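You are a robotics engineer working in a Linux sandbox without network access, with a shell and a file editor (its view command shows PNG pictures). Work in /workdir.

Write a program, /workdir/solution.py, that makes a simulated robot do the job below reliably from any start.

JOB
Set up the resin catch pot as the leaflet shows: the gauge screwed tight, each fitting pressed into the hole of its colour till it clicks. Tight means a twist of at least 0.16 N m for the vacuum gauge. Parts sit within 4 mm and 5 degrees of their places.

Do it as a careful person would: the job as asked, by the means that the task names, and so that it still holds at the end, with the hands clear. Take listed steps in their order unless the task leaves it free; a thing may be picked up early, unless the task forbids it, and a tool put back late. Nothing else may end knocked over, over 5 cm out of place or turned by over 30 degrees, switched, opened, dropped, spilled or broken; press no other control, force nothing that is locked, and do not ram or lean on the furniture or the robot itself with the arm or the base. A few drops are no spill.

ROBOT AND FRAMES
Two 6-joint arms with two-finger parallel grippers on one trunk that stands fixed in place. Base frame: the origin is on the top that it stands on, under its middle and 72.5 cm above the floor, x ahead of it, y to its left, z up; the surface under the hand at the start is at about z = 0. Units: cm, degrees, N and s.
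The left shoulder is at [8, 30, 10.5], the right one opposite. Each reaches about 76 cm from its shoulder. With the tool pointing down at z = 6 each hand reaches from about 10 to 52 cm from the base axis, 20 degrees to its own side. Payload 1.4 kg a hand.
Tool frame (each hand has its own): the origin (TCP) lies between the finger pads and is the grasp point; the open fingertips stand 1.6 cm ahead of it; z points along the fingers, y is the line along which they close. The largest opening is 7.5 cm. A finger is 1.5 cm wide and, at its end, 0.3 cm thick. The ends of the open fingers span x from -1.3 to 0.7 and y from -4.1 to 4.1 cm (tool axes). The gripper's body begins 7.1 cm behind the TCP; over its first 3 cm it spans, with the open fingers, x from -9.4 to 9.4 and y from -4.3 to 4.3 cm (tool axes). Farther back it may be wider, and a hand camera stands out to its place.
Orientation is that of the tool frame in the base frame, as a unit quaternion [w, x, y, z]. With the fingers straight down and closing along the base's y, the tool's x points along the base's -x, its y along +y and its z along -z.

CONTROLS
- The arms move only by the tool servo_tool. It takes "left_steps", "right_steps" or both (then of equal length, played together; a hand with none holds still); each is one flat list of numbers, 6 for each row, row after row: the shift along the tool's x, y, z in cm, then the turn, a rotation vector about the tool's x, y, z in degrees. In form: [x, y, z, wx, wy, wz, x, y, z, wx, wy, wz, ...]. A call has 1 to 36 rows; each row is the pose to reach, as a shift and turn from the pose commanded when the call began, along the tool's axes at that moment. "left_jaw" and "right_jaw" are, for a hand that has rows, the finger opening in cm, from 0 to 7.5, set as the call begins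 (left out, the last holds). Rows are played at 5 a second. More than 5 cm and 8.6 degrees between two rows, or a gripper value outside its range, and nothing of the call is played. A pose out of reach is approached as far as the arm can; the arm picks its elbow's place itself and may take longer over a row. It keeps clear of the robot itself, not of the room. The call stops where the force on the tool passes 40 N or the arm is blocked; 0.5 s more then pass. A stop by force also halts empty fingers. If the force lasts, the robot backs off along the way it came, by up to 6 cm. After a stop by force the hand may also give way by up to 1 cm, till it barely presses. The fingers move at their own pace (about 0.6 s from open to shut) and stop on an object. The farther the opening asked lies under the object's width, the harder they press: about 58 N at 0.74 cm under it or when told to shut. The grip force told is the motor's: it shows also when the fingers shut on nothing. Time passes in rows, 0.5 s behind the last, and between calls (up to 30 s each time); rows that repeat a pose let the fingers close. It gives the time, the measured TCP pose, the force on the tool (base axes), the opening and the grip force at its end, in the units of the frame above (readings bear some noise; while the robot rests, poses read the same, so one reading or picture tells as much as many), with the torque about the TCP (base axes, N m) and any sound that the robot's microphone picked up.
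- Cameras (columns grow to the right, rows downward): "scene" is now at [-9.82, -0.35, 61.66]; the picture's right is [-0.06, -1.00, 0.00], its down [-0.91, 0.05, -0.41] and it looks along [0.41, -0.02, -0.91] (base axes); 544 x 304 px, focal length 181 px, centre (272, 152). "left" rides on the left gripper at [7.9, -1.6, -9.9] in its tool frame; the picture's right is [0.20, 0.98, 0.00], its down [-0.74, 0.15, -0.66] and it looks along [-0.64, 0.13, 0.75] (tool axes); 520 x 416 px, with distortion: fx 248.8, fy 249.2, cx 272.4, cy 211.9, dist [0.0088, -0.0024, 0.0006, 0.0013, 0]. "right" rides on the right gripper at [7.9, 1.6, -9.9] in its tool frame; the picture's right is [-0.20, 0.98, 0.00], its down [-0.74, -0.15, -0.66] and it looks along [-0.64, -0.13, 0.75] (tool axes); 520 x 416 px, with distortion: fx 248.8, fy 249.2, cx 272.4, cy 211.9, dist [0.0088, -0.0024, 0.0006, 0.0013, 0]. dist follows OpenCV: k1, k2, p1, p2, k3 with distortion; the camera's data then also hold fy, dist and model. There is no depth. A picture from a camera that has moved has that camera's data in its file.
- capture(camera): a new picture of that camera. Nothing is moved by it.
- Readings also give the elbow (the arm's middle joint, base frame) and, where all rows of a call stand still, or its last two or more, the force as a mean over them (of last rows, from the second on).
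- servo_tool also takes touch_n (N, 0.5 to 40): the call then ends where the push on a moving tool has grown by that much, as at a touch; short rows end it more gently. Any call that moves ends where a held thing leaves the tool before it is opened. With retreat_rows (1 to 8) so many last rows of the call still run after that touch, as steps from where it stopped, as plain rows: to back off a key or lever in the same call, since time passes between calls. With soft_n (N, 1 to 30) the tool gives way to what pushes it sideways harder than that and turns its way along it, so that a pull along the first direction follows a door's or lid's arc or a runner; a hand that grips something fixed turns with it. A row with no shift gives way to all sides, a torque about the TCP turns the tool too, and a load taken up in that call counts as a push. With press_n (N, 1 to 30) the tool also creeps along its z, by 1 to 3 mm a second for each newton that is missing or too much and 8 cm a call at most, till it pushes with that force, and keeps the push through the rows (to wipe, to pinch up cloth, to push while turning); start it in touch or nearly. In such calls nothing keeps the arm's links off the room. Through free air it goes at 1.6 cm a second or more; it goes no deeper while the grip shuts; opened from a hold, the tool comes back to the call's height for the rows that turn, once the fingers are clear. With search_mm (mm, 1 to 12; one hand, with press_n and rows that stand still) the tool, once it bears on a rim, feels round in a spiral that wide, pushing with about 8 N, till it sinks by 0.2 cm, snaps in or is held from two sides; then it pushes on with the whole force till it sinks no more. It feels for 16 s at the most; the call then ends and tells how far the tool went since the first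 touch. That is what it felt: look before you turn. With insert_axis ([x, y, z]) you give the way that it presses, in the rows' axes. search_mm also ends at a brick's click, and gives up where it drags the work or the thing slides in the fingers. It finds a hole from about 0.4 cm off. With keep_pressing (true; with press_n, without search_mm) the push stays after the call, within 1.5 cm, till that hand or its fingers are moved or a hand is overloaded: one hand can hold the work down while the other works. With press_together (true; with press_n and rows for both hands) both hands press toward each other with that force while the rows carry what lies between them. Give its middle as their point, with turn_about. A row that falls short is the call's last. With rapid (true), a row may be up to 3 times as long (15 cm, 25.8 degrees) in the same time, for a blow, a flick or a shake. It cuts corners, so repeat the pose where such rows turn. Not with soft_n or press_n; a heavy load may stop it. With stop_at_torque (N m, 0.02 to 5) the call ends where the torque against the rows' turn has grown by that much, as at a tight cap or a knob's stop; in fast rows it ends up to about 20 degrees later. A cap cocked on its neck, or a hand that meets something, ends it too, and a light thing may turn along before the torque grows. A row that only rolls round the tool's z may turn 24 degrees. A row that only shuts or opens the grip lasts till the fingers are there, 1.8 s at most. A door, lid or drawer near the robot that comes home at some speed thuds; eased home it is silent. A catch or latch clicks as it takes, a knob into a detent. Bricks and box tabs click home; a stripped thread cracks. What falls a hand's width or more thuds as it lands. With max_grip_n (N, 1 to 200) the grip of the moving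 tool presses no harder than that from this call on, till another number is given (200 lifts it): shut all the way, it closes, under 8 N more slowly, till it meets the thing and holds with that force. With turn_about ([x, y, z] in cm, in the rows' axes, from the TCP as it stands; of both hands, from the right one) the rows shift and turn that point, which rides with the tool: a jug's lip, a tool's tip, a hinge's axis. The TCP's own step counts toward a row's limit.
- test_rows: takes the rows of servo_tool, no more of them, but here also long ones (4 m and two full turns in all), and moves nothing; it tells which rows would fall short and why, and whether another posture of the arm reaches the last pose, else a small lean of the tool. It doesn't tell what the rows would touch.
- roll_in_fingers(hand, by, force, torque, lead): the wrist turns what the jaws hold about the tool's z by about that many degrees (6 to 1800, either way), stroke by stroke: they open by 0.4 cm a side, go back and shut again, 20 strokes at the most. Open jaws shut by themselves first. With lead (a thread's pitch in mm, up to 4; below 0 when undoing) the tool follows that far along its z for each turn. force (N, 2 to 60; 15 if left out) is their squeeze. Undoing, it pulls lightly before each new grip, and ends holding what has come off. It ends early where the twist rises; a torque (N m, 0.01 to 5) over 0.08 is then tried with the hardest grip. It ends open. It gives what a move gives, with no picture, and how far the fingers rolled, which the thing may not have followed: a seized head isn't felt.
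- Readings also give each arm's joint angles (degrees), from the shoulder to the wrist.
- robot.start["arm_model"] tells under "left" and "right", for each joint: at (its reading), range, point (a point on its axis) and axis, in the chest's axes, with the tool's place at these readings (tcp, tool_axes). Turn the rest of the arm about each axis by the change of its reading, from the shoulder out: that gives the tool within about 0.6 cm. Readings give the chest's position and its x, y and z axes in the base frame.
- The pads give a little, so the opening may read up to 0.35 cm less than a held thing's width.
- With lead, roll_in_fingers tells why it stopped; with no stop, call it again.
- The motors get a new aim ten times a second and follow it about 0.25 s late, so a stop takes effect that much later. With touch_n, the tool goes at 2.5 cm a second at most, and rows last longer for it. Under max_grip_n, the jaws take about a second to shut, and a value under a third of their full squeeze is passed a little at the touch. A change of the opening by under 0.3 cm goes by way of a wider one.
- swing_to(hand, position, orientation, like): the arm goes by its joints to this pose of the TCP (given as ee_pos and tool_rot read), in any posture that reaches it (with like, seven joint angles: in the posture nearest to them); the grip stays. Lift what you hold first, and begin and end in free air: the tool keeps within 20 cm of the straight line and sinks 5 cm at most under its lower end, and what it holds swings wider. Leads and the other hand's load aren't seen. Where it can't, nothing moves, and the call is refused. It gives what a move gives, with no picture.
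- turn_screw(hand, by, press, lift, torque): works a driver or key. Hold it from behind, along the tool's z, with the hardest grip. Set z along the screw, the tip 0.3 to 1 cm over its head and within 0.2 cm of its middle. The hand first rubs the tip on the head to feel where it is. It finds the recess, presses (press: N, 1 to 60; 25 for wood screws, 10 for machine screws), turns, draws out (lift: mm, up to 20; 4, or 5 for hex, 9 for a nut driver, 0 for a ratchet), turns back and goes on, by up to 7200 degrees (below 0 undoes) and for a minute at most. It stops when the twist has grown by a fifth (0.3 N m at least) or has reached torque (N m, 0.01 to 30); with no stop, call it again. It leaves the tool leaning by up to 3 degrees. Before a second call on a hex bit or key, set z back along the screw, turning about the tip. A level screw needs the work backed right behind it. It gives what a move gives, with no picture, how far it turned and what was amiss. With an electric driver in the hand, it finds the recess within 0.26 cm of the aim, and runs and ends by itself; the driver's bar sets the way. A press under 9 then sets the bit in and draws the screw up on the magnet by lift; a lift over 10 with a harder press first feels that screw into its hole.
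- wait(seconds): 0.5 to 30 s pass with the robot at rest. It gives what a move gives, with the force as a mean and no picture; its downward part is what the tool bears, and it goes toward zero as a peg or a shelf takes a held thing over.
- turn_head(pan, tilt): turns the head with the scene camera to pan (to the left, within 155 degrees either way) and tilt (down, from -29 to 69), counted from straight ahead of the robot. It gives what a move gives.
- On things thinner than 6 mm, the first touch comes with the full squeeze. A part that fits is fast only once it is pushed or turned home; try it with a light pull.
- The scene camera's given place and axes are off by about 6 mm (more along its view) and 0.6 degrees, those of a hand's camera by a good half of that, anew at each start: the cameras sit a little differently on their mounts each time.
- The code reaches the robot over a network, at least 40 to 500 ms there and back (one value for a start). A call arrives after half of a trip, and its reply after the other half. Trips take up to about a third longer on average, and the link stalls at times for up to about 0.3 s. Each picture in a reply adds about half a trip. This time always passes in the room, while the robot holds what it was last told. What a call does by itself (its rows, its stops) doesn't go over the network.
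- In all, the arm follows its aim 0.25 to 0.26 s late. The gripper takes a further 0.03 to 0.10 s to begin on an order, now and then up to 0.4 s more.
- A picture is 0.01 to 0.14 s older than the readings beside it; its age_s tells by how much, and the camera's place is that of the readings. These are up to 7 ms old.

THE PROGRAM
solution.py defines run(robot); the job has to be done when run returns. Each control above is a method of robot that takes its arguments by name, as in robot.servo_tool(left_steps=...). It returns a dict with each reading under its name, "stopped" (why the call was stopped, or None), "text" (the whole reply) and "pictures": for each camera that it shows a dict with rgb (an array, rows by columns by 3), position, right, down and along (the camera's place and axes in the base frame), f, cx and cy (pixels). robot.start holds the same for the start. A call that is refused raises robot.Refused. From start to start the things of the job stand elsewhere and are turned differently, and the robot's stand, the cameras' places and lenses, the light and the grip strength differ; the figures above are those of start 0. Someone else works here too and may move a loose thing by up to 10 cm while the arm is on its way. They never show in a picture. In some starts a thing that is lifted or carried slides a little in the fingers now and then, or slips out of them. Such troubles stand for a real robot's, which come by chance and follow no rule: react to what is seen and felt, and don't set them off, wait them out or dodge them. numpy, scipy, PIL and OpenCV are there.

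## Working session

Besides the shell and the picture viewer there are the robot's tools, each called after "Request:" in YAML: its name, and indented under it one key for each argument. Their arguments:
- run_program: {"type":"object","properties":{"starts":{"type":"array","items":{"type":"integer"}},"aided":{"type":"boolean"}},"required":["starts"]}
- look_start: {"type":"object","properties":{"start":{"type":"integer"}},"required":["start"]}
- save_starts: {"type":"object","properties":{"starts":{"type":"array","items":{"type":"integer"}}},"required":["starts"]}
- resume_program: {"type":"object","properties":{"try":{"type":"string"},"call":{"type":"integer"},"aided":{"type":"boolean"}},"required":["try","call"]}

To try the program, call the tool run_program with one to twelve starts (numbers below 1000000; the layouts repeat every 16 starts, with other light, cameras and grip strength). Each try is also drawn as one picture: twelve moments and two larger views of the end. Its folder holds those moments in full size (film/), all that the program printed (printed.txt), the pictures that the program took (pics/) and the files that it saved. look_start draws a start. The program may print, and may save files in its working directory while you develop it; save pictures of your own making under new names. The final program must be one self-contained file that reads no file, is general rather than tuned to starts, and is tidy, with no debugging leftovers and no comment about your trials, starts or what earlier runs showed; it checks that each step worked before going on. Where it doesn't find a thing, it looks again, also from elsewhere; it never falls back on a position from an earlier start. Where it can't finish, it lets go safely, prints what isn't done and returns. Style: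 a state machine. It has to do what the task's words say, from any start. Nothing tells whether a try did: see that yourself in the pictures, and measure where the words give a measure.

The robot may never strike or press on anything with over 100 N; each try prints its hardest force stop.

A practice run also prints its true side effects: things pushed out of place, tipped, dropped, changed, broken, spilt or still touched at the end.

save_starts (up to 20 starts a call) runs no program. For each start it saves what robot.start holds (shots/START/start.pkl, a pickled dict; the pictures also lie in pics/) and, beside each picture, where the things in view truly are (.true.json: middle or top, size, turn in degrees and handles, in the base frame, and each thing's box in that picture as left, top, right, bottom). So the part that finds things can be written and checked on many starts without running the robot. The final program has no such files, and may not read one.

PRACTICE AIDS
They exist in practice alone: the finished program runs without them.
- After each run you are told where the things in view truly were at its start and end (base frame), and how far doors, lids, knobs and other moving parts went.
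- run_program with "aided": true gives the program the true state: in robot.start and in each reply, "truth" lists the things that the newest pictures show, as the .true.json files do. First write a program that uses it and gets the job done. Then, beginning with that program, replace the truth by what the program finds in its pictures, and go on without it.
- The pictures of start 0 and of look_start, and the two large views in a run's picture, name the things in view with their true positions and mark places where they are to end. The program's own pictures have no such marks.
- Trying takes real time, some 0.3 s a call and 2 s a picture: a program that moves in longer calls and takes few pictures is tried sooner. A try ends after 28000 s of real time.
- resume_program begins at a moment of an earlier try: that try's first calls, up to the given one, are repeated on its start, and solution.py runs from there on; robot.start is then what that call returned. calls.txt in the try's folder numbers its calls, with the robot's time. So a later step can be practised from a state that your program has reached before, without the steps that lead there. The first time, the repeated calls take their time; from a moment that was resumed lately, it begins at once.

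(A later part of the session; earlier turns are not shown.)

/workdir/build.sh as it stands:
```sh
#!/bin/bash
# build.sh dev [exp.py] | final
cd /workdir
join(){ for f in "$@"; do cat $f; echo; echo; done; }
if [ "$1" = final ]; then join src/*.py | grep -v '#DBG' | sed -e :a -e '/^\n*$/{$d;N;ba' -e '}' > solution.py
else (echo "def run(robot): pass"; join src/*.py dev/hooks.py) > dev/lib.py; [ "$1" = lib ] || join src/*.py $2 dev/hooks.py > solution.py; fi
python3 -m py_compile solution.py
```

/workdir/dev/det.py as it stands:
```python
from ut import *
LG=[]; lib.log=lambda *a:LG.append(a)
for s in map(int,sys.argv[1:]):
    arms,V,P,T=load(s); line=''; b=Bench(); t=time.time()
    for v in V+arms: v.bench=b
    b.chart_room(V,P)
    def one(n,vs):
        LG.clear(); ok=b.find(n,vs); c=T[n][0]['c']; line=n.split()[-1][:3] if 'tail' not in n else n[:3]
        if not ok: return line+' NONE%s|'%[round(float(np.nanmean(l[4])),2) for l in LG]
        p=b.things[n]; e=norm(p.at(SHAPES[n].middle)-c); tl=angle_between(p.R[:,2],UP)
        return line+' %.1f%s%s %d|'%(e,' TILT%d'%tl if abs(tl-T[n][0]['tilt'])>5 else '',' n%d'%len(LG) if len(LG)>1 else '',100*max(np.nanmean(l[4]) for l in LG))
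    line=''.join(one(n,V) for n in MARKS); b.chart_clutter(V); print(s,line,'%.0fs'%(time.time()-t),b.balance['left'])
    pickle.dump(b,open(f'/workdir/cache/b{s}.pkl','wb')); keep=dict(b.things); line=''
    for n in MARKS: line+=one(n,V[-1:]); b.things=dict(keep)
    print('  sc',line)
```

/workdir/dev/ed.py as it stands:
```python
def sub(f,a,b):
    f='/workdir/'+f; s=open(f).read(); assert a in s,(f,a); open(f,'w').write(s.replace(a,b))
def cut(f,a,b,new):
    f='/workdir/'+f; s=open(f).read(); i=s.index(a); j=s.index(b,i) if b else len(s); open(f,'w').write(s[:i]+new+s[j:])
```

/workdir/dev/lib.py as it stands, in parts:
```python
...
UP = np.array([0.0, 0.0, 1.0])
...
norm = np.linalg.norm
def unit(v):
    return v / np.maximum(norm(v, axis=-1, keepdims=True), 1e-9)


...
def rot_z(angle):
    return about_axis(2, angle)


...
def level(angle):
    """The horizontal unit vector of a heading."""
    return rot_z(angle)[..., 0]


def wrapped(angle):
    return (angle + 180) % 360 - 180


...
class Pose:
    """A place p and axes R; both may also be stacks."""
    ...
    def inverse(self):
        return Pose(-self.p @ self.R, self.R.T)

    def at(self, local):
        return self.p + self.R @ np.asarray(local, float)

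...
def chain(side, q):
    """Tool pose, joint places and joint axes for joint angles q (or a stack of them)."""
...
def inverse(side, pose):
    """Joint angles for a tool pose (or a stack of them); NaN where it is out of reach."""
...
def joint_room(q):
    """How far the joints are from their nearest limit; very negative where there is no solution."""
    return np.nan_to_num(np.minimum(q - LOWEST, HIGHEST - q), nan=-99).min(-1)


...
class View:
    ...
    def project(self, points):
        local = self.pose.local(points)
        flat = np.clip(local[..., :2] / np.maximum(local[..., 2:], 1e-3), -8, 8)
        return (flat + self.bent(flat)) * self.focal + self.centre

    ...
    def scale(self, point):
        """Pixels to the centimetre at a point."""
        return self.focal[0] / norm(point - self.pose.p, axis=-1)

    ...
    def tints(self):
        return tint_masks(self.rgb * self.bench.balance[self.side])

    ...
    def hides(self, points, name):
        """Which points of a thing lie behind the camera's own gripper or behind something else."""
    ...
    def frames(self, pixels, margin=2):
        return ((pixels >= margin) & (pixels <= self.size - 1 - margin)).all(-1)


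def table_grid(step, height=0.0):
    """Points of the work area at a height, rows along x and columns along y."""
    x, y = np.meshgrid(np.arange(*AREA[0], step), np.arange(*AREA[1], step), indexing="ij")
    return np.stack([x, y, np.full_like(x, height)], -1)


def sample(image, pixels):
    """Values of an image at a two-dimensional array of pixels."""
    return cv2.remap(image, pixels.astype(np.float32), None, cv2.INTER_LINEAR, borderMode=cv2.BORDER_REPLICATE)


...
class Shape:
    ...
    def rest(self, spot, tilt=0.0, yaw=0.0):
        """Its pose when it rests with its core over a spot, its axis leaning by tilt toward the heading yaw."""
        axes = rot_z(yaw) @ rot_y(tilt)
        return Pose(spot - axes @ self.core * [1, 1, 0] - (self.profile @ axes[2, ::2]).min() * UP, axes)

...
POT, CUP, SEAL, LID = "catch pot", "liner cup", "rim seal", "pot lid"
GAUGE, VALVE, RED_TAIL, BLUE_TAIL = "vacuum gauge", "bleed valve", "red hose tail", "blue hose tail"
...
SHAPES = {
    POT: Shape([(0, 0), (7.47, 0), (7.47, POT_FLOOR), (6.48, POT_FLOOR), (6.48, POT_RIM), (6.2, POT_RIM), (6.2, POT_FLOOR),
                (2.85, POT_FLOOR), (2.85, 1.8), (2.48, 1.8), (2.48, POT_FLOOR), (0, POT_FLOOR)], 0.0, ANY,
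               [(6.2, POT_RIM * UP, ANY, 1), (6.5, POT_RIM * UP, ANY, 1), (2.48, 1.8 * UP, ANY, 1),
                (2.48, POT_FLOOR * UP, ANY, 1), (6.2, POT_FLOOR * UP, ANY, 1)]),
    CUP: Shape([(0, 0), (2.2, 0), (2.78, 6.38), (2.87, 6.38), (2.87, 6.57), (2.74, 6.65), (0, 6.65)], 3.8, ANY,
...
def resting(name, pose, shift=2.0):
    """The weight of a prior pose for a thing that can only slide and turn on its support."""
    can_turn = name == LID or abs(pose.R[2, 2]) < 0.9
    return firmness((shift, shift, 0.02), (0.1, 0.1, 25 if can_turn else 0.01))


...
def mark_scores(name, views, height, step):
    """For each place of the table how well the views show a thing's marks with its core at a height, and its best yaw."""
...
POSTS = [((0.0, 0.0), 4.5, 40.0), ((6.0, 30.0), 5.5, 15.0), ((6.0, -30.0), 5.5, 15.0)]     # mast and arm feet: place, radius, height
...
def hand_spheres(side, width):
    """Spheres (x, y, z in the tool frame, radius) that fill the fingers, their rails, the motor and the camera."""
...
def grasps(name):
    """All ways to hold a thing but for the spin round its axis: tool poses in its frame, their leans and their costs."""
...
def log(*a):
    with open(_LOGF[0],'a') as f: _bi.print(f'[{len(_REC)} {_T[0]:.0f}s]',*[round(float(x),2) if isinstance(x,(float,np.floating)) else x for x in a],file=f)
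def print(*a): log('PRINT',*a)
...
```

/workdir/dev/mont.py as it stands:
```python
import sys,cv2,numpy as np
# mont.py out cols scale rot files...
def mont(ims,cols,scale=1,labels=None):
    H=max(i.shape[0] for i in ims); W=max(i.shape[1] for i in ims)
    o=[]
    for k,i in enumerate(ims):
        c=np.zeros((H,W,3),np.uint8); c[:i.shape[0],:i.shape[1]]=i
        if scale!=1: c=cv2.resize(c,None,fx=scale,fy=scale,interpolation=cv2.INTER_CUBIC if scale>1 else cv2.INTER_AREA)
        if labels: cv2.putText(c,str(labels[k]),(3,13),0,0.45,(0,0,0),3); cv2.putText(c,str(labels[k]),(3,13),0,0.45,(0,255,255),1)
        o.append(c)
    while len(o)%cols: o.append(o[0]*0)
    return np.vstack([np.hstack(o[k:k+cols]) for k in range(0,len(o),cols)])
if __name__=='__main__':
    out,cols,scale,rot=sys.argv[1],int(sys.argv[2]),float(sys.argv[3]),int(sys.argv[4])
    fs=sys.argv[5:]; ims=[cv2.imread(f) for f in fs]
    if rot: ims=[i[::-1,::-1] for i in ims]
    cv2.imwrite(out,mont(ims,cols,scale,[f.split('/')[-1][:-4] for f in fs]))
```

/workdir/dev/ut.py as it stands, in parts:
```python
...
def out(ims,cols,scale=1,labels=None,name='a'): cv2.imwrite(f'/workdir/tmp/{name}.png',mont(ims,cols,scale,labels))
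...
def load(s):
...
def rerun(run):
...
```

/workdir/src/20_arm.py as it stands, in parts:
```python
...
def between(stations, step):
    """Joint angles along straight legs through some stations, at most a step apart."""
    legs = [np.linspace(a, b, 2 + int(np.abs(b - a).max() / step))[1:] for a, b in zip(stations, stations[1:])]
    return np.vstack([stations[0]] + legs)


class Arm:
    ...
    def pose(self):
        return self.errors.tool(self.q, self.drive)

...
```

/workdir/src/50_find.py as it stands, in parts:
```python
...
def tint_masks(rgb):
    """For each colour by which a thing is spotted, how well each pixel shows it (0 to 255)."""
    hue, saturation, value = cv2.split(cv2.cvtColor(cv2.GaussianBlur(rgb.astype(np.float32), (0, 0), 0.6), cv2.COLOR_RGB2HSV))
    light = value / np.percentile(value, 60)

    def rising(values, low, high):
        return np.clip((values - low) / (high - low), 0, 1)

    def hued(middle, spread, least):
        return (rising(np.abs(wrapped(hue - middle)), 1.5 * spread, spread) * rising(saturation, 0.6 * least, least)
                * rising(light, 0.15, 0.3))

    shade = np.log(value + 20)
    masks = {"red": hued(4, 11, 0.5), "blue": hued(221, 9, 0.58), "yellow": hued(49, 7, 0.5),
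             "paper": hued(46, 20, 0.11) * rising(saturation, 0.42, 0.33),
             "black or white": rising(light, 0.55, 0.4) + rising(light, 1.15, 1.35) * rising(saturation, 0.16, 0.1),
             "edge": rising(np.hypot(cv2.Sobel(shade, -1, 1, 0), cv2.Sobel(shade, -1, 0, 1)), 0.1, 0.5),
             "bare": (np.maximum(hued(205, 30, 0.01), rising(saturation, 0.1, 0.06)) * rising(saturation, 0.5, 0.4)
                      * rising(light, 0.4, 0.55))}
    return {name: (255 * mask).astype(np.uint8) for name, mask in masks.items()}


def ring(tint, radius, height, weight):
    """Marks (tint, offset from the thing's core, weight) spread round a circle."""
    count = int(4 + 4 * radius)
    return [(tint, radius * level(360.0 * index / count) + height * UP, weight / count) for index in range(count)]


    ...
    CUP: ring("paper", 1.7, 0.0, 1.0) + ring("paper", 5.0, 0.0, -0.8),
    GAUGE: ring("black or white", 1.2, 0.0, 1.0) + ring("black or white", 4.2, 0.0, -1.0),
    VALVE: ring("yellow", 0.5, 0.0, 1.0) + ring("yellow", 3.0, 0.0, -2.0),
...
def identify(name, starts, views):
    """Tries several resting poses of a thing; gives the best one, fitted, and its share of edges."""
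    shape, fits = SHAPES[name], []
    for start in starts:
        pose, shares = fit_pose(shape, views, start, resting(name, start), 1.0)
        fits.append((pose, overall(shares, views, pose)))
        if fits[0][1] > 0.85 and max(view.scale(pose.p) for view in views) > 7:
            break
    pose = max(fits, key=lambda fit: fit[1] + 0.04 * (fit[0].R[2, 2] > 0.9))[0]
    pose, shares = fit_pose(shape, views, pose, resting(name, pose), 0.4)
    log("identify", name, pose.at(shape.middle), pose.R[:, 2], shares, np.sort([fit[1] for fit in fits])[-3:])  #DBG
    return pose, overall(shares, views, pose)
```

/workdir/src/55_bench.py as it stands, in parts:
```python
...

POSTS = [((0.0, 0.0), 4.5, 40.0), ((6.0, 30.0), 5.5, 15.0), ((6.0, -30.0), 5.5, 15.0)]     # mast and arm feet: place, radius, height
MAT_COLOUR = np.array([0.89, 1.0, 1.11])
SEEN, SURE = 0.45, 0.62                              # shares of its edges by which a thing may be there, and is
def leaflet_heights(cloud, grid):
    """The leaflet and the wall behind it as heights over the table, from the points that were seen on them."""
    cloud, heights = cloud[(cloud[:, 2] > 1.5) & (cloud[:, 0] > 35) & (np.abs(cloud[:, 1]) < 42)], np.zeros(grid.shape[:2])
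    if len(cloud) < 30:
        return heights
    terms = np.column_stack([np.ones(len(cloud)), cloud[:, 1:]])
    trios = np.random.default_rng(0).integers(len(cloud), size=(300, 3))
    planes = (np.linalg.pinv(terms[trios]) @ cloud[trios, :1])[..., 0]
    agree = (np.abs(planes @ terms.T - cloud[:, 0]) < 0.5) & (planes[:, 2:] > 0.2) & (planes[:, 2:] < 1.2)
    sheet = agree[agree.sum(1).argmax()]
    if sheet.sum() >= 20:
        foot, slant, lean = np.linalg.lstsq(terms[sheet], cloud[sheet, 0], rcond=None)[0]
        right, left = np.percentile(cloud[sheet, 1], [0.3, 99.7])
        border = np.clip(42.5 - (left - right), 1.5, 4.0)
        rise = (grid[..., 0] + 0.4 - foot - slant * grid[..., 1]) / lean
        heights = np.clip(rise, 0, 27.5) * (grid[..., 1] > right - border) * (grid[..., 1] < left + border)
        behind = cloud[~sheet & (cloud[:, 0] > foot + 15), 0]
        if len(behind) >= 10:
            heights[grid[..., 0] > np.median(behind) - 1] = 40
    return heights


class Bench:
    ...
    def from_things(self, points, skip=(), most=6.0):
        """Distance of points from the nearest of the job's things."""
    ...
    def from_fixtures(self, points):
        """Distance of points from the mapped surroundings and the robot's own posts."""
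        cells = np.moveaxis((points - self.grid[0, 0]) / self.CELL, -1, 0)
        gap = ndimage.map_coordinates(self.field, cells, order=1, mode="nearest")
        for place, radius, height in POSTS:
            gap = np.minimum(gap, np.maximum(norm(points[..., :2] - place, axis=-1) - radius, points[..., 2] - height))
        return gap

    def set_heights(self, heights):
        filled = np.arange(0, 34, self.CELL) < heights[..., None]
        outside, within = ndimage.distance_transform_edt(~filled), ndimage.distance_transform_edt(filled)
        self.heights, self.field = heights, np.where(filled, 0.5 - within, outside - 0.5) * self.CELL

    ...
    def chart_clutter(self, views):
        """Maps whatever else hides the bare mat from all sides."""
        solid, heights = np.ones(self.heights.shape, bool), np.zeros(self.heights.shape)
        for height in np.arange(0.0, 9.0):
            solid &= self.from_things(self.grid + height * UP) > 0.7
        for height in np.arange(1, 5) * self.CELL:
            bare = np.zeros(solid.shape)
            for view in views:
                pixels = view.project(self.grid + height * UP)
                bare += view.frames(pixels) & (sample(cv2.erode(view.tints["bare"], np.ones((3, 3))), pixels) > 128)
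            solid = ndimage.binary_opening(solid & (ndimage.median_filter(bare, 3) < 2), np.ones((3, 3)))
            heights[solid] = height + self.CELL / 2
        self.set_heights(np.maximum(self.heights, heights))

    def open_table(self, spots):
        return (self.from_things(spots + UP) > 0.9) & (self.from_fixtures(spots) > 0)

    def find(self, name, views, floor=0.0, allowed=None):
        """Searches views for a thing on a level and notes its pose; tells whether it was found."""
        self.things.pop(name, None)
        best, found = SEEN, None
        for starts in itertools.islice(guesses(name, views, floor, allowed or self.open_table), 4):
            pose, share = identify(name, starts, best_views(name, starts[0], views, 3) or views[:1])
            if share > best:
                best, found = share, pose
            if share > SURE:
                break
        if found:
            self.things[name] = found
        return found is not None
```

Request:
run_program:
  starts: [0,7,5]
  aided: true

```text
start 0: the program ran to its end; ended at 264 s after 159 calls; force stops 0; side effects: none; picture: runs/012_start0/film.png
truly, at the start (base frame, cm): catch pot middle [25.8, 16.4, 4.3], turned -88.0 degrees; liner cup middle [40.8, 11.1, 3.3], turned -144.0 degrees; rim seal middle [19.7, -2.7, 0.7], turned 24.0 degrees; pot lid middle [40.5, -2.1, 1.7], turned -88.0 degrees; vacuum gauge middle [34.7, -28.4, 2.4], turned -71.0 degrees; hose tail middle [47.7, -17.2, 2.3], turned -96.0 degrees; hose tail middle [13.3, -20.9, 2.3], turned -79.0 degrees; bleed valve middle [55.1, -21.6, 1.8], turned 9.0 degrees; fittings block middle [31.8, -17.5, 0.9], turned -90.0 degrees; balsa core block middle [31.8, -44.5, 1.0], turned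 -93.0 degrees; leaflet middle [59.5, 13.0, 13.3], turned -90.0 degrees; foam core block middle [20.8, -54.0, 1.0], turned -95.0 degrees; plywood hard point middle [9.8, -44.5, 1.0], turned -94.0 degrees; cover nut middle [22.8, 60.0, 1.2], turned -90.0 degrees; light cover middle [36.8, 66.0, 1.0], turned -90.0 degrees; plywood hard point middle [9.8, -54.0, 1.0], turned -86.0 degrees
truly, at the end (base frame, cm): catch pot middle [25.8, 16.4, 4.3], turned -88.0 degrees; liner cup middle [25.9, 16.3, 4.2], turned -144.0 degrees; rim seal middle [25.7, 16.4, 8.3], turned 53.0 degrees; pot lid middle [25.7, 16.5, 10.0], turned -90.0 degrees; vacuum gauge middle [25.7, 16.5, 13.3], turned 100.0 degrees; hose tail middle [47.7, -17.2, 2.3], turned -96.0 degrees; hose tail middle [10.4, -17.1, 1.0], turned -145.0 degrees; bleed valve middle [55.1, -21.6, 1.8], turned 9.0 degrees; fittings block middle [31.8, -17.5, 0.9], turned -90.0 degrees; foam core block middle [20.8, -44.5, 1.0], turned -85.0 degrees; balsa core block middle [31.8, -44.5, 1.0], turned -93.0 degrees; cover nut middle [22.8, 72.0, 1.2], turned -90.0 degrees; light cover middle [36.8, 66.0, 1.0], turned -90.0 degrees; foam core block middle [20.8, -54.0, 1.0], turned -95.0 degrees; balsa core block middle [31.8, -54.0, 1.0], turned -87.0 degrees
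CRASH Lost('the blue hose tail is not where it was')

start 7: the program ran to its end; ended at 97 s after 71 calls; force stops 0; side effects: none; picture: runs/012_start7/film.png
truly, at the start (base frame, cm): catch pot middle [37.5, 15.8, 4.3], turned -110.0 degrees; liner cup middle [33.1, 34.0, 3.3], turned 36.0 degrees; rim seal middle [20.5, -3.7, 0.7], turned -82.0 degrees; pot lid middle [41.3, -3.0, 1.7], turned -90.0 degrees; vacuum gauge middle [25.9, -28.1, 2.4], turned 79.0 degrees; hose tail middle [18.4, 9.4, 2.3], turned -50.0 degrees; hose tail middle [46.7, -16.6, 2.3], turned -52.0 degrees; bleed valve middle [7.9, -12.2, 1.8], turned -91.0 degrees; fittings block middle [31.8, -17.5, 0.9], turned -90.0 degrees; balsa core block middle [31.8, -44.5, 1.0], turned -93.0 degrees; leaflet middle [59.5, 13.0, 13.3], turned -90.0 degrees; balsa core block middle [31.8, -54.0, 1.0], turned -87.0 degrees; foam core block middle [20.8, -54.0, 1.0], turned -95.0 degrees; plywood hard point middle [9.8, -44.5, 1.0], turned -94.0 degrees; cover nut middle [22.8, 60.0, 1.2], turned -90.0 degrees; light cover middle [36.8, 66.0, 1.0], turned -90.0 degrees
truly, at the end (base frame, cm): catch pot middle [37.5, 15.8, 4.3], turned -110.0 degrees; liner cup middle [37.6, 15.9, 4.2], turned 6.0 degrees; rim seal middle [37.4, 15.7, 8.3], turned -40.0 degrees; pot lid middle [41.3, -3.2, 1.7], turned -91.0 degrees; vacuum gauge middle [25.9, -28.1, 2.4], turned 79.0 degrees; hose tail middle [18.4, 9.4, 2.3], turned -50.0 degrees; hose tail middle [46.7, -16.6, 2.3], turned -52.0 degrees; bleed valve middle [7.9, -12.2, 1.8], turned -91.0 degrees; fittings block middle [31.8, -17.5, 0.9], turned -90.0 degrees; foam core block middle [20.8, -54.0, 1.0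], turned -95.0 degrees; foam core block middle [20.8, -44.5, 1.0], turned -85.0 degrees; leaflet middle [59.5, 13.0, 13.3], turned -90.0 degrees; balsa core block middle [31.8, -54.0, 1.0], turned -87.0 degrees; balsa core block middle [31.8, -44.5, 1.0], turned -93.0 degrees; plywood hard point middle [9.8, -44.5, 1.0], turned -94.0 degrees; leaflet middle [51.7, -79.0, 13.3], turned -90.0 degrees
CRASH Lost('the pot lid is not where it was')

start 5: the program ran to its end; ended at 184 s after 116 calls; force stops 0; side effects: none; picture: runs/012_start5/film.png
truly, at the start (base frame, cm): catch pot middle [41.8, 7.5, 4.3], turned 87.0 degrees; liner cup middle [27.2, 3.6, 3.3], turned -79.0 degrees; rim seal middle [20.6, -10.0, 0.7], turned 88.0 degrees; pot lid middle [44.4, -12.2, 1.7], turned -95.0 degrees; vacuum gauge middle [58.1, -29.3, 2.4], turned 155.0 degrees; hose tail middle [50.8, -26.3, 2.3], turned 59.0 degrees; hose tail middle [25.9, 12.1, 2.3], turned -116.0 degrees; bleed valve middle [29.9, -34.2, 1.8], turned -113.0 degrees; fittings block middle [36.8, -27.5, 0.9], turned -90.0 degrees; balsa core block middle [36.8, -54.5, 1.0], turned -93.0 degrees; light cover middle [41.8, 56.0, 1.0], turned -90.0 degrees; foam core block middle [25.8, -54.5, 1.0], turned -85.0 degrees; leaflet middle [64.6, 7.1, 13.3], turned -90.0 degrees; cover nut middle [27.8, 62.0, 1.2], turned -90.0 degrees; balsa core block middle [36.8, -64.0, 1.0], turned -87.0 degrees; plywood hard point middle [14.8, -54.5, 1.0], turned -94.0 degrees
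truly, at the end (base frame, cm): catch pot middle [41.8, 7.5, 4.3], turned 87.0 degrees; liner cup middle [41.7, 7.5, 4.2], turned -70.0 degrees; rim seal middle [41.9, 7.5, 8.3], turned 134.0 degrees; pot lid middle [41.7, 7.4, 10.0], turned -88.0 degrees; vacuum gauge middle [41.7, 7.4, 13.4], turned 156.0 degrees; hose tail middle [50.8, -26.3, 2.3], turned 59.0 degrees; hose tail middle [25.9, 12.1, 2.3], turned -116.0 degrees; bleed valve middle [29.9, -34.2, 1.8], turned -113.0 degrees; foam core block middle [25.8, -54.5, 1.0], turned -85.0 degrees; cover nut middle [27.8, 50.0, 1.2], turned -90.0 degrees; cover nut middle [29.8, 56.0, 1.2], turned -90.0 degrees; balsa core block middle [36.8, -54.5, 1.0], turned -93.0 degrees; foam core block middle [25.8, -64.0, 1.0], turned -95.0 degrees; plywood hard point middle [14.8, -64.0, 1.0], turned -86.0 degrees; balsa core block middle [36.8, -64.0, 1.0], turned -87.0 degrees; light cover middle [41.8, 56.0, 1.0], turned -90.0 degrees
CRASH Setback('the left arm cannot reach that far')
```

```bash
cd /workdir && grep -v -e '^ ' -e settle -e route runs/012_start0/log.txt | awk 'f; /spins/{f=1}' | cut -c1-150;  grep -v -e '^ '  runs/012_start7/log.txt | tail -12 | cut -c1-150; grep -v -e '^ ' -e settle runs/012_start5/log.txt | tail -9 | cut -c1-170; python3 dev/mont.py tmp/a.png 3 0.8 1 $(ls runs/012_start7/pics/*left.png | tail -2) $(ls runs/012_start0/pics/*.png | tail -1)
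```

```text
[115 185s] sight pot lid [-0.13 -0.   -0.09] [0.1  0.03 0.09] [0.91] | true-mine [ 0.07 -0.05  0.05] tilt 0/0
[115 185s] sight vacuum gauge [ 0.01  0.   -0.02] [-0.    0.01  0.  ] [0.93] | true-mine [ 0.06 -0.04 -0.02] tilt 0/0
[122 198s] TIGHT 4.0 0.26 [-0.11 -0.18  0.1 ] [1.5 0.1 3. ]
[122 198s] TRUE vacuum gauge [0.   0.   2.65] 0 -35 pot lid [25.63 16.41 10.  ] 0 -90
[122 198s] TRUE pot lid [-0.1   0.1   8.38] 0 -90 catch pot [25.73 16.31  4.3 ] 0 -88
[126 204s] TIGHT 11.0 0.25 [-0.22 -0.06  0.08] [-1.8  1.3  6.5]
[126 204s] TRUE vacuum gauge [0.   0.   2.65] 0 -110 pot lid [25.73 16.41 10.  ] 0 -90
[126 204s] TRUE pot lid [0.   0.1  8.38] 0 -90 catch pot [25.73 16.31  4.3 ] 0 -88
[128 208s] turn 0 [0.26 0.16 0.2  0.25 0.2  0.15] [ 0.07  0.11 -0.21] [-4.7  1.4 10.8]
[129 208s] TRUE vacuum gauge [0.   0.   2.55] 0 -161 pot lid [25.73 16.41 10.  ] 0 -90
[140 230s] TIGHT 15.0 0.22 [-0.22  0.13  0.07] [-0.9  1.1 10.4]
[140 230s] TRUE vacuum gauge [0.   0.   2.55] 0 100 pot lid [25.63 16.41 10.  ] 0 -90
[140 230s] TRUE pot lid [-0.1   0.1   8.38] 0 -90 catch pot [25.73 16.31  4.3 ] 0 -88
[140 230s] turn 1 [0.12 0.14 0.18 0.22] [-0.12  0.14 -0.1 ] [-0.9  1.1 10.4]
[141 230s] TRUE vacuum gauge [0.   0.   2.55] 0 100 pot lid [25.63 16.41 10.  ] 0 -90
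[146 239s] TRUE vacuum gauge [0.   0.   2.55] 0 100 pot lid [25.63 16.41 10.  ] 0 -90
[146 239s] plan blue hose tail right lean 25.0 bite 0.3 cost 5.78 home
[148 250s] REPLY servo_tool None ["right hand out of reach, approached as far as the arm can: row 27 (row 27: the arm would meet the robot's body; sho
[149 250s] sight blue hose tail [-0.08  0.24 -0.01] [-0.02  0.04 -0.  ] [0.92] | true-mine [ 0.08 -0.07  0.14] tilt 0/0
[151 254s] REPLY servo_tool None ["right hand out of reach, approached as far as the arm can: row 4 (row 4: the arm would meet the robot's body; short
[152 254s] sight blue hose tail [ 0.08  0.07 -0.01] [-0.03  0.03 -0.  ] [0.94 0.93] | true-mine [ 0.   -0.13  0.16] tilt 0/0
[157 262s] grip 0.0 44.4 [ 0.83 -0.51 -1.66]
[159 264s] CRASH Traceback (most recent call last):
<run_path>.Lost: the blue hose tail is not where it was

[59 83s] plan pot lid left lean 17.5 bite 0.3 cost 1.8 home
[59 83s] route left 0.3 4 [3.25 2.61]
[61 86s] sight pot lid [ 0.01 -0.05  0.  ] [ 0.05 -0.06  0.08] [0.94] | true-mine [-0.    0.1   0.12] tilt 0/0
[64 89s] sight pot lid [-0.02  0.02 -0.04] [0.09 0.06 0.05] [0.9  0.94] | true-mine [0.02 0.08 0.16] tilt 0/0
[64 89s] settle [ 0.01  0.23 -0.    0.22  0.31  0.38] [ 0.5   1.53  1.04 -1.25  0.09 -0.55]
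[65 90s] settle [ 0.07  0.16  0.28 -0.05 -0.03  0.35] [ 0.39  1.3   0.91  1.42  0.24 -0.61]
[66 92s] settle [0.05 0.12 0.14 0.02 0.04 0.3 ] [ 0.37 -2.26  0.99  1.29  0.17 -0.59]
[67 93s] settle [ 0.27 -0.13  0.15 -0.23 -0.18  0.35] [ 0.19 -1.74  0.1   1.16  0.15 -0.49]
[69 96s] grip 2.54 60.4 [ 0.38 -0.01  0.12]
[71 97s] CRASH Traceback (most recent call last):
<run_path>.Lost: the pot lid is not where it was

[111 172s] in hand vacuum gauge [-0.06 -0.    0.04] [-0.07 -0.68  0.15] [0.66] 4.29 | true-mine [-0.    0.05  0.05] tilt 0/0
[111 172s] TRUE vacuum gauge [0.   0.   2.65] 0 155 pot lid [42.22  6.95 10.  ] 0 -89
[115 178s] TRUE vacuum gauge [0.   0.   2.65] 0 155 pot lid [42.22  6.95 10.  ] 0 -89
[115 178s] sight vacuum gauge [-0.08 -0.   -0.04] [ 0.01 -0.01  0.  ] [0.86] | true-mine [-0.01  0.07  0.04] tilt 0/0
[115 178s] route right 0.18 4 [1.76 4.1 ]
[116 184s] spins [ inf  inf  inf  inf  inf  inf  inf  inf  inf  inf  inf  inf  inf  inf  inf  inf  inf  inf  inf  inf  inf 1.89 1.73  inf]
[116 184s] CRASH Traceback (most recent call last):
<run_path>.Setback: the left arm cannot reach that far
```

View /workdir/tmp/a.png

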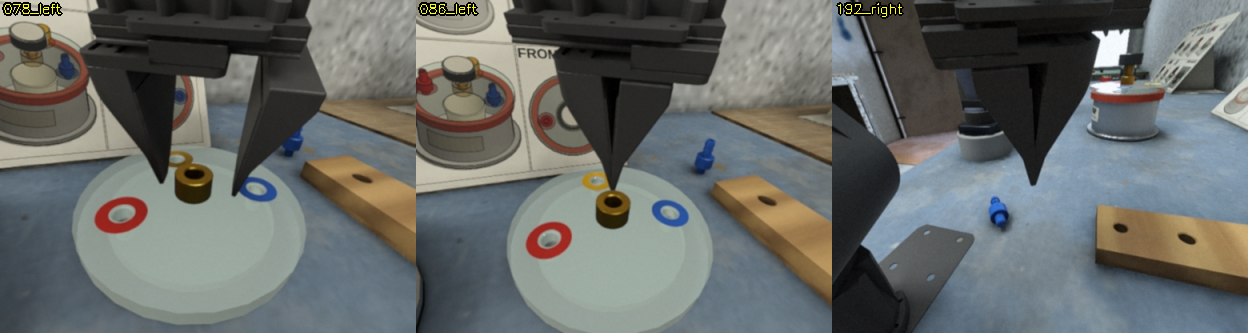

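```bash
cd /workdir && grep -h REPLY runs/012_start0/log.txt | cut -c60-; cd dev; cat > t.py <<'EOF'
from ut import *
for run,ks in (('012_start0',(149,152)),('011_start0',(237,))):
  arms,V,b=rerun(run)
  for k in ks:
    v=V[k]; t,pl,ax=chain(v.side,v.q); S=hand_spheres(v.side,v.width); C=np.vstack([t.p+S[:,:3]@t.R.T,pl[4]+7*ax[4],pl[3]+4*ax[4],pl[3]]); r=np.r_[S[:,3],3.6,3.6,3.6]
    print(v.q,len(S))
    for place,rad,h in POSTS:
        g=np.maximum(norm(C[:,:2]-place,axis=1)-rad,C[:,2]-h)-r; print(place,g.argmin(),round(g.min(),2),C[g.argmin()])
    for nm,P in (('own',pl[1:3]),('other',chain('right',np.array([-37., -4, -3, -18, 0, 0]))[1][1:5])):
        g=KDTree(between(list(P),1.)).query(C)[0]-r; print(nm,g.argmin(),round(g.min(),2),C[g.argmin()])
holds,leans,costs=grasps(GAUGE)
for d in (16,20,25,30,35,40,43,46,50,54):
    line=''
    for lean in (0,5,10,15,20,25,30,35,40):
        h=holds[np.argmin(abs(leans-lean)+costs)]; A=np.arange(-120,121,5.)
        q=inverse('left',Pose(np.array([6+d,30,11.]),rot_z(A))@h); ok=(joint_room(q)>4)&(q[:,2]>-62); line+=' %4d'%(5*ok.sum())
    print(d,line)
EOF
python3 t.py
```

```text
 approached as far as the arm can: row 27 (row 27: the arm would meet the robot's body; short by 1.2 cm and 6.0 degrees)"]
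 approached as far as the arm can: row 4 (row 4: the arm would meet the robot's body; short by 0.7 cm and 2.0 degrees)"]
[ 28.82 -34.54  45.63  -8.46  23.77  94.7 ] 81
(0.0, 0.0) 55 15.77 [  9.39 -19.26  18.  ]
(6.0, 30.0) 54 40.06 [ 14.49 -15.94  17.92]
(6.0, -30.0) 73 1.53 [ 13.5  -25.16  16.02]
own 53 6.37 [ 13.21 -24.99  13.42]
other 73 6.62 [ 13.5  -25.16  16.02]
[ 29.37 -34.57  53.4  -15.77  23.77  92.34] 81
(0.0, 0.0) 55 15.58 [  9.2  -19.14  14.67]
(6.0, 30.0) 54 40.06 [ 14.38 -15.96  14.44]
(6.0, -30.0) 73 1.18 [ 13.1  -25.18  12.68]
own 73 5.04 [ 13.1  -25.18  12.68]
other 73 6.28 [ 13.1  -25.18  12.68]
[-82.57  52.72 -60.09 -13.41  11.08  39.15] 81
(0.0, 0.0) 80 8.04 [  3.44 -14.13  18.41]
(6.0, 30.0) 80 36.71 [  3.44 -14.13  18.41]
(6.0, -30.0) 70 1.98 [ 10.4  -21.9   18.88]
own 80 21.46 [  3.44 -14.13  18.41]
other 81 4.86 [ 13.2  -25.24  31.15]
16    85  135  145  145  145  135  135  125   80
20   205  185  175  175  165  155  155  145  145
25   245  225  205  185  175  175  165  165  155
30   245  225  195  185  175  175  175  165  165
35    50  155  165  165  165  165  165  165  165
40     0    0   85  135  145  155  155  155  155
43     0    0    0   95  125  135  145  145  145
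46     0    0    0    0   95  115  125  135  145
50     0    0    0    0    0   65   95  115  125
54     0    0    0    0    0    0    0   65   95
```

```bash
cd /workdir/dev; cat > t.py <<'EOF'
from ut import *
rows=[]
for s in (0,1,2,5,9,10):
    arms,V,P,T=load(s); b=pickle.load(open(f'/workdir/cache/b{s}.pkl','rb'))
    for v in V: v.bench=b
    pot=b.things[POT]; A=np.arange(-180,180,.5)+T[POT][0]['yaw']-90; Z=np.arange(8.4,.7,-.0566)
    pts=pot.p+6.48*level(A)[None]+Z[:,None,None]*UP; tot=0;W=1e-6
    for v in V:
        px=v.project(pts); mid=pts[len(Z)//2]; face=np.clip((unit(v.pose.p-mid)*level(A)).sum(1),0,1)
        w=(face*v.scale(mid))**4*v.frames(px)*~v.hides(mid,POT); tot=tot+w[...,None]*sample(v.rgb,px); W=W+w[...,None]
    im=(tot/W).astype(np.uint8)[...,::-1].copy(); im[:8,360]=(0,0,255); rows.append(im)
out(rows,2,1,[0,1,2,5,9,10])
EOF
python3 t.py
```

```text
(no output)
```

View /workdir/tmp/a.png

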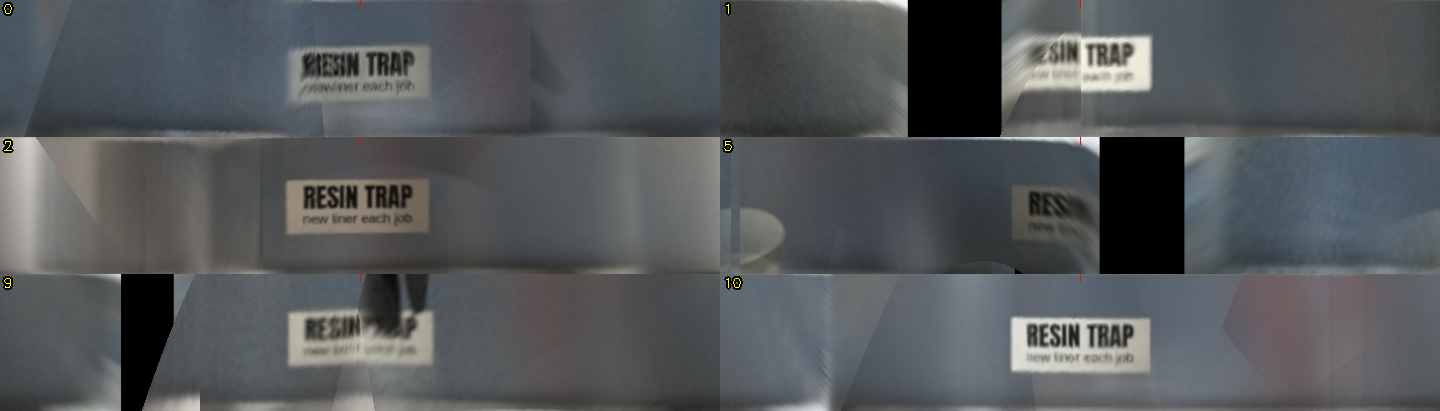

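```bash
cd /workdir && python3 - <<'EOF'
import sys; sys.path.insert(0,'/workdir/dev')
from ed import *
open('/workdir/src/50_find.py','a').write('''

def label_heading(pot, views):
    """The way that the pot's label faces: it is 70 degrees of wall that are paler than above and below."""
    out, votes, weights = level(np.arange(360.0)), 0.0, 30.0
    wall = pot.p + 6.5 * out + np.r_[2.3, 6.7, np.arange(3.1, 6, 0.1)][:, None, None] * UP
    for view in views:
        pixels = view.project(wall)
        shade = np.log(sample(view.rgb, pixels)[..., 0] + 10.0)
        facing = np.maximum((unit(view.pose.p - wall[15]) * out).sum(1), 0)
        weight = (facing * view.scale(pot.p)) ** 4 * view.frames(pixels).all(0) * ~view.hides(wall[0], POT) * ~view.hides(wall[1], POT)
        votes += weight * np.clip((np.percentile(shade[2:], 85, 0) - shade[:2].max(0)) / 0.08 - 1, -1, 1)
        weights += weight
    return float(ndimage.uniform_filter1d(votes / weights, 71, mode="wrap").argmax())
''')
sub('src/50_find.py','''             "black or white":''','''             "black": rising(light, 0.6, 0.4),
             "black or white":''')
sub('src/50_find.py','''ring("black or white", 1.2, 0.0, 1.0) + ring("black or white", 4.2, 0.0, -1.0),''','''(ring("black", 1.5, 0.0, 1.0) + ring("black or white", 1.0, 0.0, 0.5) + ring("bare", 1.5, 0.0, -0.2)
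            + ring("black", 3.8, 0.0, -2.0) + ring("black or white", 3.8, 0.0, -0.5)),''')
sub('src/55_bench.py','[0.89, 1.0, 1.11]','[0.92, 1.0, 1.07]')
sub('src/55_bench.py','''        right, left = np.percentile(cloud[sheet, 1], [0.3, 99.7])
        border = np.clip(42.5 - (left - right), 1.5, 4.0)
''','''        along = np.sort(cloud[sheet, 1])
        ends = np.searchsorted(along, along + 41)
        first = (ends - np.arange(len(along))).argmax()
        right, left = along[first + 1], along[ends[first] - 2]
        border = np.clip(41.3 - (left - right), 1.0, 3.0)
''')
sub('src/55_bench.py','''        self.set_heights(np.maximum(self.heights, heights))''','''        self.set_heights(np.maximum(self.heights * (self.from_things(self.grid + 2 * UP) > 1.5), heights))''')
sub('src/55_bench.py','(self.from_fixtures(spots) > 0)','(self.from_fixtures(spots + 2 * UP) > -1.5)')
sub('src/55_bench.py','open_table), 4)','open_table), 6)')
sub('src/55_bench.py','((6.0, 30.0), 5.5, 15.0), ((6.0, -30.0), 5.5, 15.0)','((6.0, 30.0), 7.5, 16.5), ((6.0, -30.0), 7.5, 16.5)')
sub('src/55_bench.py','((0.0, 0.0), 4.5, 40.0)','((0.0, 0.0), 5.0, 60.0)')
sub('dev/det.py','100*max(np.nanmean(l[4]) for l in LG)','100*max(np.nan_to_num(np.nanmean(l[4])) for l in LG)')
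cut('dev/det.py',"print(s,line,'%.0fs'",None,'''y=b.grid[0,:,1][(b.heights[int((T['leaflet'][0]['c'][0]-1)/.6)]>0)]
    print(s,line,'%.0fs'%(time.time()-t),'label %d'%wrapped(label_heading(b.things[POT],V)-T[POT][0]['yaw']+90) if POT in b.things else '',y[[0,-1]]-min(T['leaflet'],key=lambda t:abs(t['c'][1]))['c'][1] if len(y) else '')
    pickle.dump(b,open(f'/workdir/cache/b{s}.pkl','wb'))
''')
EOF
./build.sh lib; cd dev; export OMP_NUM_THREADS=1 OPENBLAS_NUM_THREADS=1; (python3 -W ignore det.py 0 1 2 3 5 7 & python3 -W ignore det.py 9 10 12 13 14 15; wait) 2>&1 | tail -30
```

```text
0 pot 0.1 78|lid 0.1 90|sea 0.1 86|cup 0.1 82|gau 0.1 82|val 0.1 85|red 0.1 91|blu 0.1 87| 8s label 0 [ 25.12 114.52]
Traceback (most recent call last):
  File "/workdir/dev/det.py", line 12, in <module>
    line=''.join(one(n,V) for n in MARKS); b.chart_clutter(V); y=b.grid[0,:,1][(b.heights[int((T['leaflet'][0]['c'][0]-1)/.6)]>0)]
                                                                                               ~^^^^^^^^^^^
KeyError: 'leaflet'
9 pot 0.1 76|lid 0.1 89|sea 0.1 87|cup 0.3 84|gau NONE[0.33, 0.16, nan, nan, 0.13, 0.03]|val 0.2 76|red 0.2 86|blu 0.3 93| 13s label 0 [ 24.96 115.56]
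Traceback (most recent call last):
  File "/workdir/dev/det.py", line 12, in <module>
    line=''.join(one(n,V) for n in MARKS); b.chart_clutter(V); y=b.grid[0,:,1][(b.heights[int((T['leaflet'][0]['c'][0]-1)/.6)]>0)]
                                                                                               ~^^^^^^^^^^^
KeyError: 'leaflet'
```

```bash
cd /workdir && python3 - <<'EOF'
import sys; sys.path.insert(0,'/workdir/dev')
from ed import *
cut('dev/det.py',"y=b.grid[0,:,1]",None,'''y=b.grid[0,:,1][((b.heights>6)&(b.heights<10)).any(0)]
    print(s,line,'%.0fs'%(time.time()-t),'label %d'%wrapped(label_heading(b.things[POT],V)-T[POT][0]['yaw']+90) if POT in b.things else '',y[[0,-1]] if len(y) else '')
    pickle.dump(b,open(f'/workdir/cache/b{s}.pkl','wb'))
''')
EOF
cd dev; export OMP_NUM_THREADS=1 OPENBLAS_NUM_THREADS=1; (python3 -W ignore det.py 0 1 2 3 5 7 & python3 -W ignore det.py 9 10 12 13 14 15; wait) 2>&1 | tail -30
cat > t.py <<'EOF'
from ut import *
ims=[]
for s in (3,9,10,13):
    arms,V,P,T=load(s); b=pickle.load(open(f'/workdir/cache/b{s}.pkl','rb'))
    for v in V: v.bench=b
    c=T[GAUGE][0]['c']; h=SHAPES[GAUGE].rest(0*UP,T[GAUGE][0]['tilt']).at(3.8*UP)[2]
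    sc,_=mark_scores(GAUGE,V,h,.35); g=table_grid(.35,h); tot=0;n=1e-3
    for v in V:
        px=v.project(g); f=v.frames(px); tot=tot+f[...,None]*np.stack([sample(v.tints[t],px) for t in ('bare','black or white','black')],-1).astype(float); n=n+f[...,None]
    for im in ((tot/n).astype(np.uint8),cv2.cvtColor(np.clip(sc*200+80,0,255).astype(np.uint8),8)):
        cv2.circle(im,(int((c[1]+54)/.35),int((c[0]-1)/.35)),14,(0,255,255)); ims.append(im[::-1,::-1])
out(ims,4,1.2)
EOF
python3 t.py
```

```text
0 pot 0.1 78|lid 0.1 90|sea 0.1 86|cup 0.1 82|gau 0.1 82|val 0.1 85|red 0.1 91|blu 0.1 87| 8s label 0 [-8.4 35.4]
1 pot 0.1 74|lid 0.1 92|sea 0.0 87|cup 0.1 84|gau 0.1 84|val 0.1 86|red 0.1 91|blu 0.1 92| 5s label 1 [-15.   27.6]
2 pot 0.1 74|lid 0.1 91|sea 0.1 88|cup 0.1 n2 78|gau 0.1 77|val 0.1 86|red 0.2 77|blu 0.1 86| 9s label 0 [-22.8  19.2]
3 pot 0.1 74|lid 0.1 89|sea 0.1 86|cup 0.1 84|gau NONE[0.31, 0.38, 0.24, 0.38, nan, 0.2]|val 0.1 77|red 0.1 92|blu 0.1 82| 14s label 0 [-10.2  33.6]
5 pot 0.1 75|lid 0.1 93|sea 0.1 86|cup 0.1 92|gau 0.1 79|val 0.0 75|red 0.1 85|blu 0.1 91| 8s label 1 [-15.   28.2]
7 pot 0.1 78|lid 0.1 88|sea 0.1 87|cup 0.1 86|gau 0.1 85|val 0.1 75|red 0.1 91|blu 0.1 94| 8s label 0 [-8.4 34.2]
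9 pot 0.1 76|lid 0.1 89|sea 0.1 87|cup 0.3 84|gau NONE[0.33, 0.16, nan, nan, 0.13, 0.03]|val 0.2 76|red 0.2 86|blu 0.3 93| 12s label 0 [-6.6 36.6]
10 pot 0.1 78|lid 0.1 92|sea 0.1 91|cup 0.1 87|gau 0.1 91|val 0.1 77|red 0.1 85|blu 0.1 89| 7s label 0 [-12.   31.2]
12 pot 0.1 62|lid 0.1 83|sea 0.1 85|cup 0.1 87|gau 0.1 73|val 0.1 72|red 0.1 75|blu 0.1 85| 8s label 0 [-14.4  27.6]
13 pot 0.0 74|lid 0.1 78|sea 0.1 85|cup 0.1 87|gau 0.8 TILT90 n6 54|val 0.1 74|red 0.1 92|blu 0.1 81| 12s label -1 [-9.  34.2]
14 pot 0.1 74|lid 0.1 89|sea 0.1 88|cup 0.2 82|gau NONE[0.09, 0.22, nan, 0.09, 0.22]|val 0.1 79|red 0.1 85|blu 0.1 86| 14s label 0 [-15.6  27. ]
15 pot 0.1 68|lid 0.1 90|sea 0.0 90|cup 0.1 93|gau 0.1 77|val 0.1 86|red 0.1 86|blu 0.1 88| 9s label 0 [-22.8  19.8]
```

View /workdir/tmp/a.png

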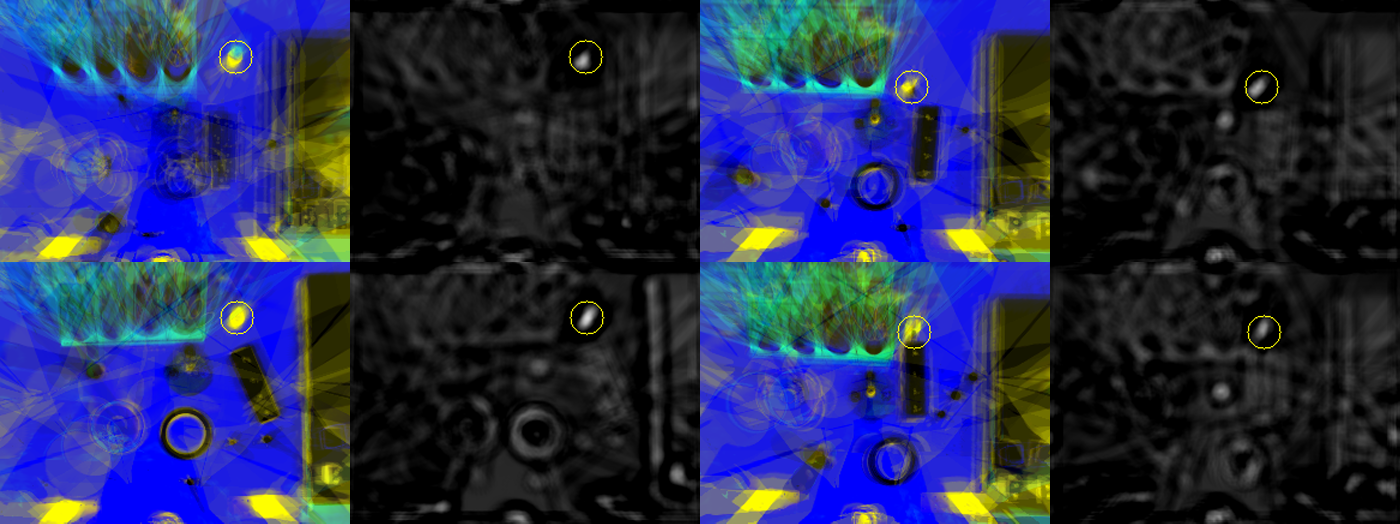

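```bash
cd /workdir && python3 - <<'EOF'
import sys; sys.path.insert(0,'/workdir/dev')
from ed import *
sub('src/50_find.py','''(ring("black", 1.5, 0.0, 1.0) + ring("black or white", 1.0, 0.0, 0.5) + ring("bare", 1.5, 0.0, -0.2)
            + ring("black", 3.8, 0.0, -2.0) + ring("black or white", 3.8, 0.0, -0.5)),''','''(ring("black", 1.8, -0.5, 0.6) + ring("black or white", 1.2, 0.0, 0.8) + ring("bare", 1.5, 0.0, -0.2)
            + ring("black", 4.2, 0.0, -1.2) + ring("black or white", 4.2, 0.0, -0.6)),''')
sub('src/50_find.py','resting(name, start), 1.0)','resting(name, start), min(shape.radius, 1.5))')
EOF
./build.sh lib; cd dev; export OMP_NUM_THREADS=1 OPENBLAS_NUM_THREADS=1; (python3 -W ignore det.py 0 1 2 3 5 7 & python3 -W ignore det.py 9 10 12 13 14 15; wait) 2>&1 | cut -d' ' -f1,3,5,7-14
```

```text
0 0.1 0.1 0.1 86|cup 0.1 82|gau 0.1 82|val 0.1 86|red
1 0.1 0.1 0.0 86|cup 0.1 84|gau 0.1 84|val 0.1 86|red
2 0.1 0.1 0.1 88|cup 0.1 n2 79|gau 0.1 77|val 0.1
3 0.1 0.1 0.1 86|cup 0.1 84|gau 0.1 79|val 0.1 78|red
5 0.1 0.1 0.1 87|cup 0.1 92|gau 0.1 79|val 0.1 74|red
7 0.1 0.1 0.1 88|cup 0.1 86|gau 0.1 85|val 0.1 75|red
9 0.1 0.1 0.1 86|cup 0.3 84|gau 0.3 63|val 0.2 76|red
10 0.1 0.1 0.1 91|cup 0.1 87|gau 0.1 91|val 0.1 75|red
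12 0.1 0.1 0.1 84|cup 0.1 87|gau 0.1 73|val 0.1 73|red
13 0.1 0.1 0.1 85|cup 0.1 88|gau 0.1 n6 53|val 0.1
14 0.6 0.1 0.1 88|cup 0.2 82|gau 0.1 72|val 0.1 79|red
15 0.1 0.1 0.0 90|cup 0.1 93|gau 0.1 77|val 0.1 84|red
```

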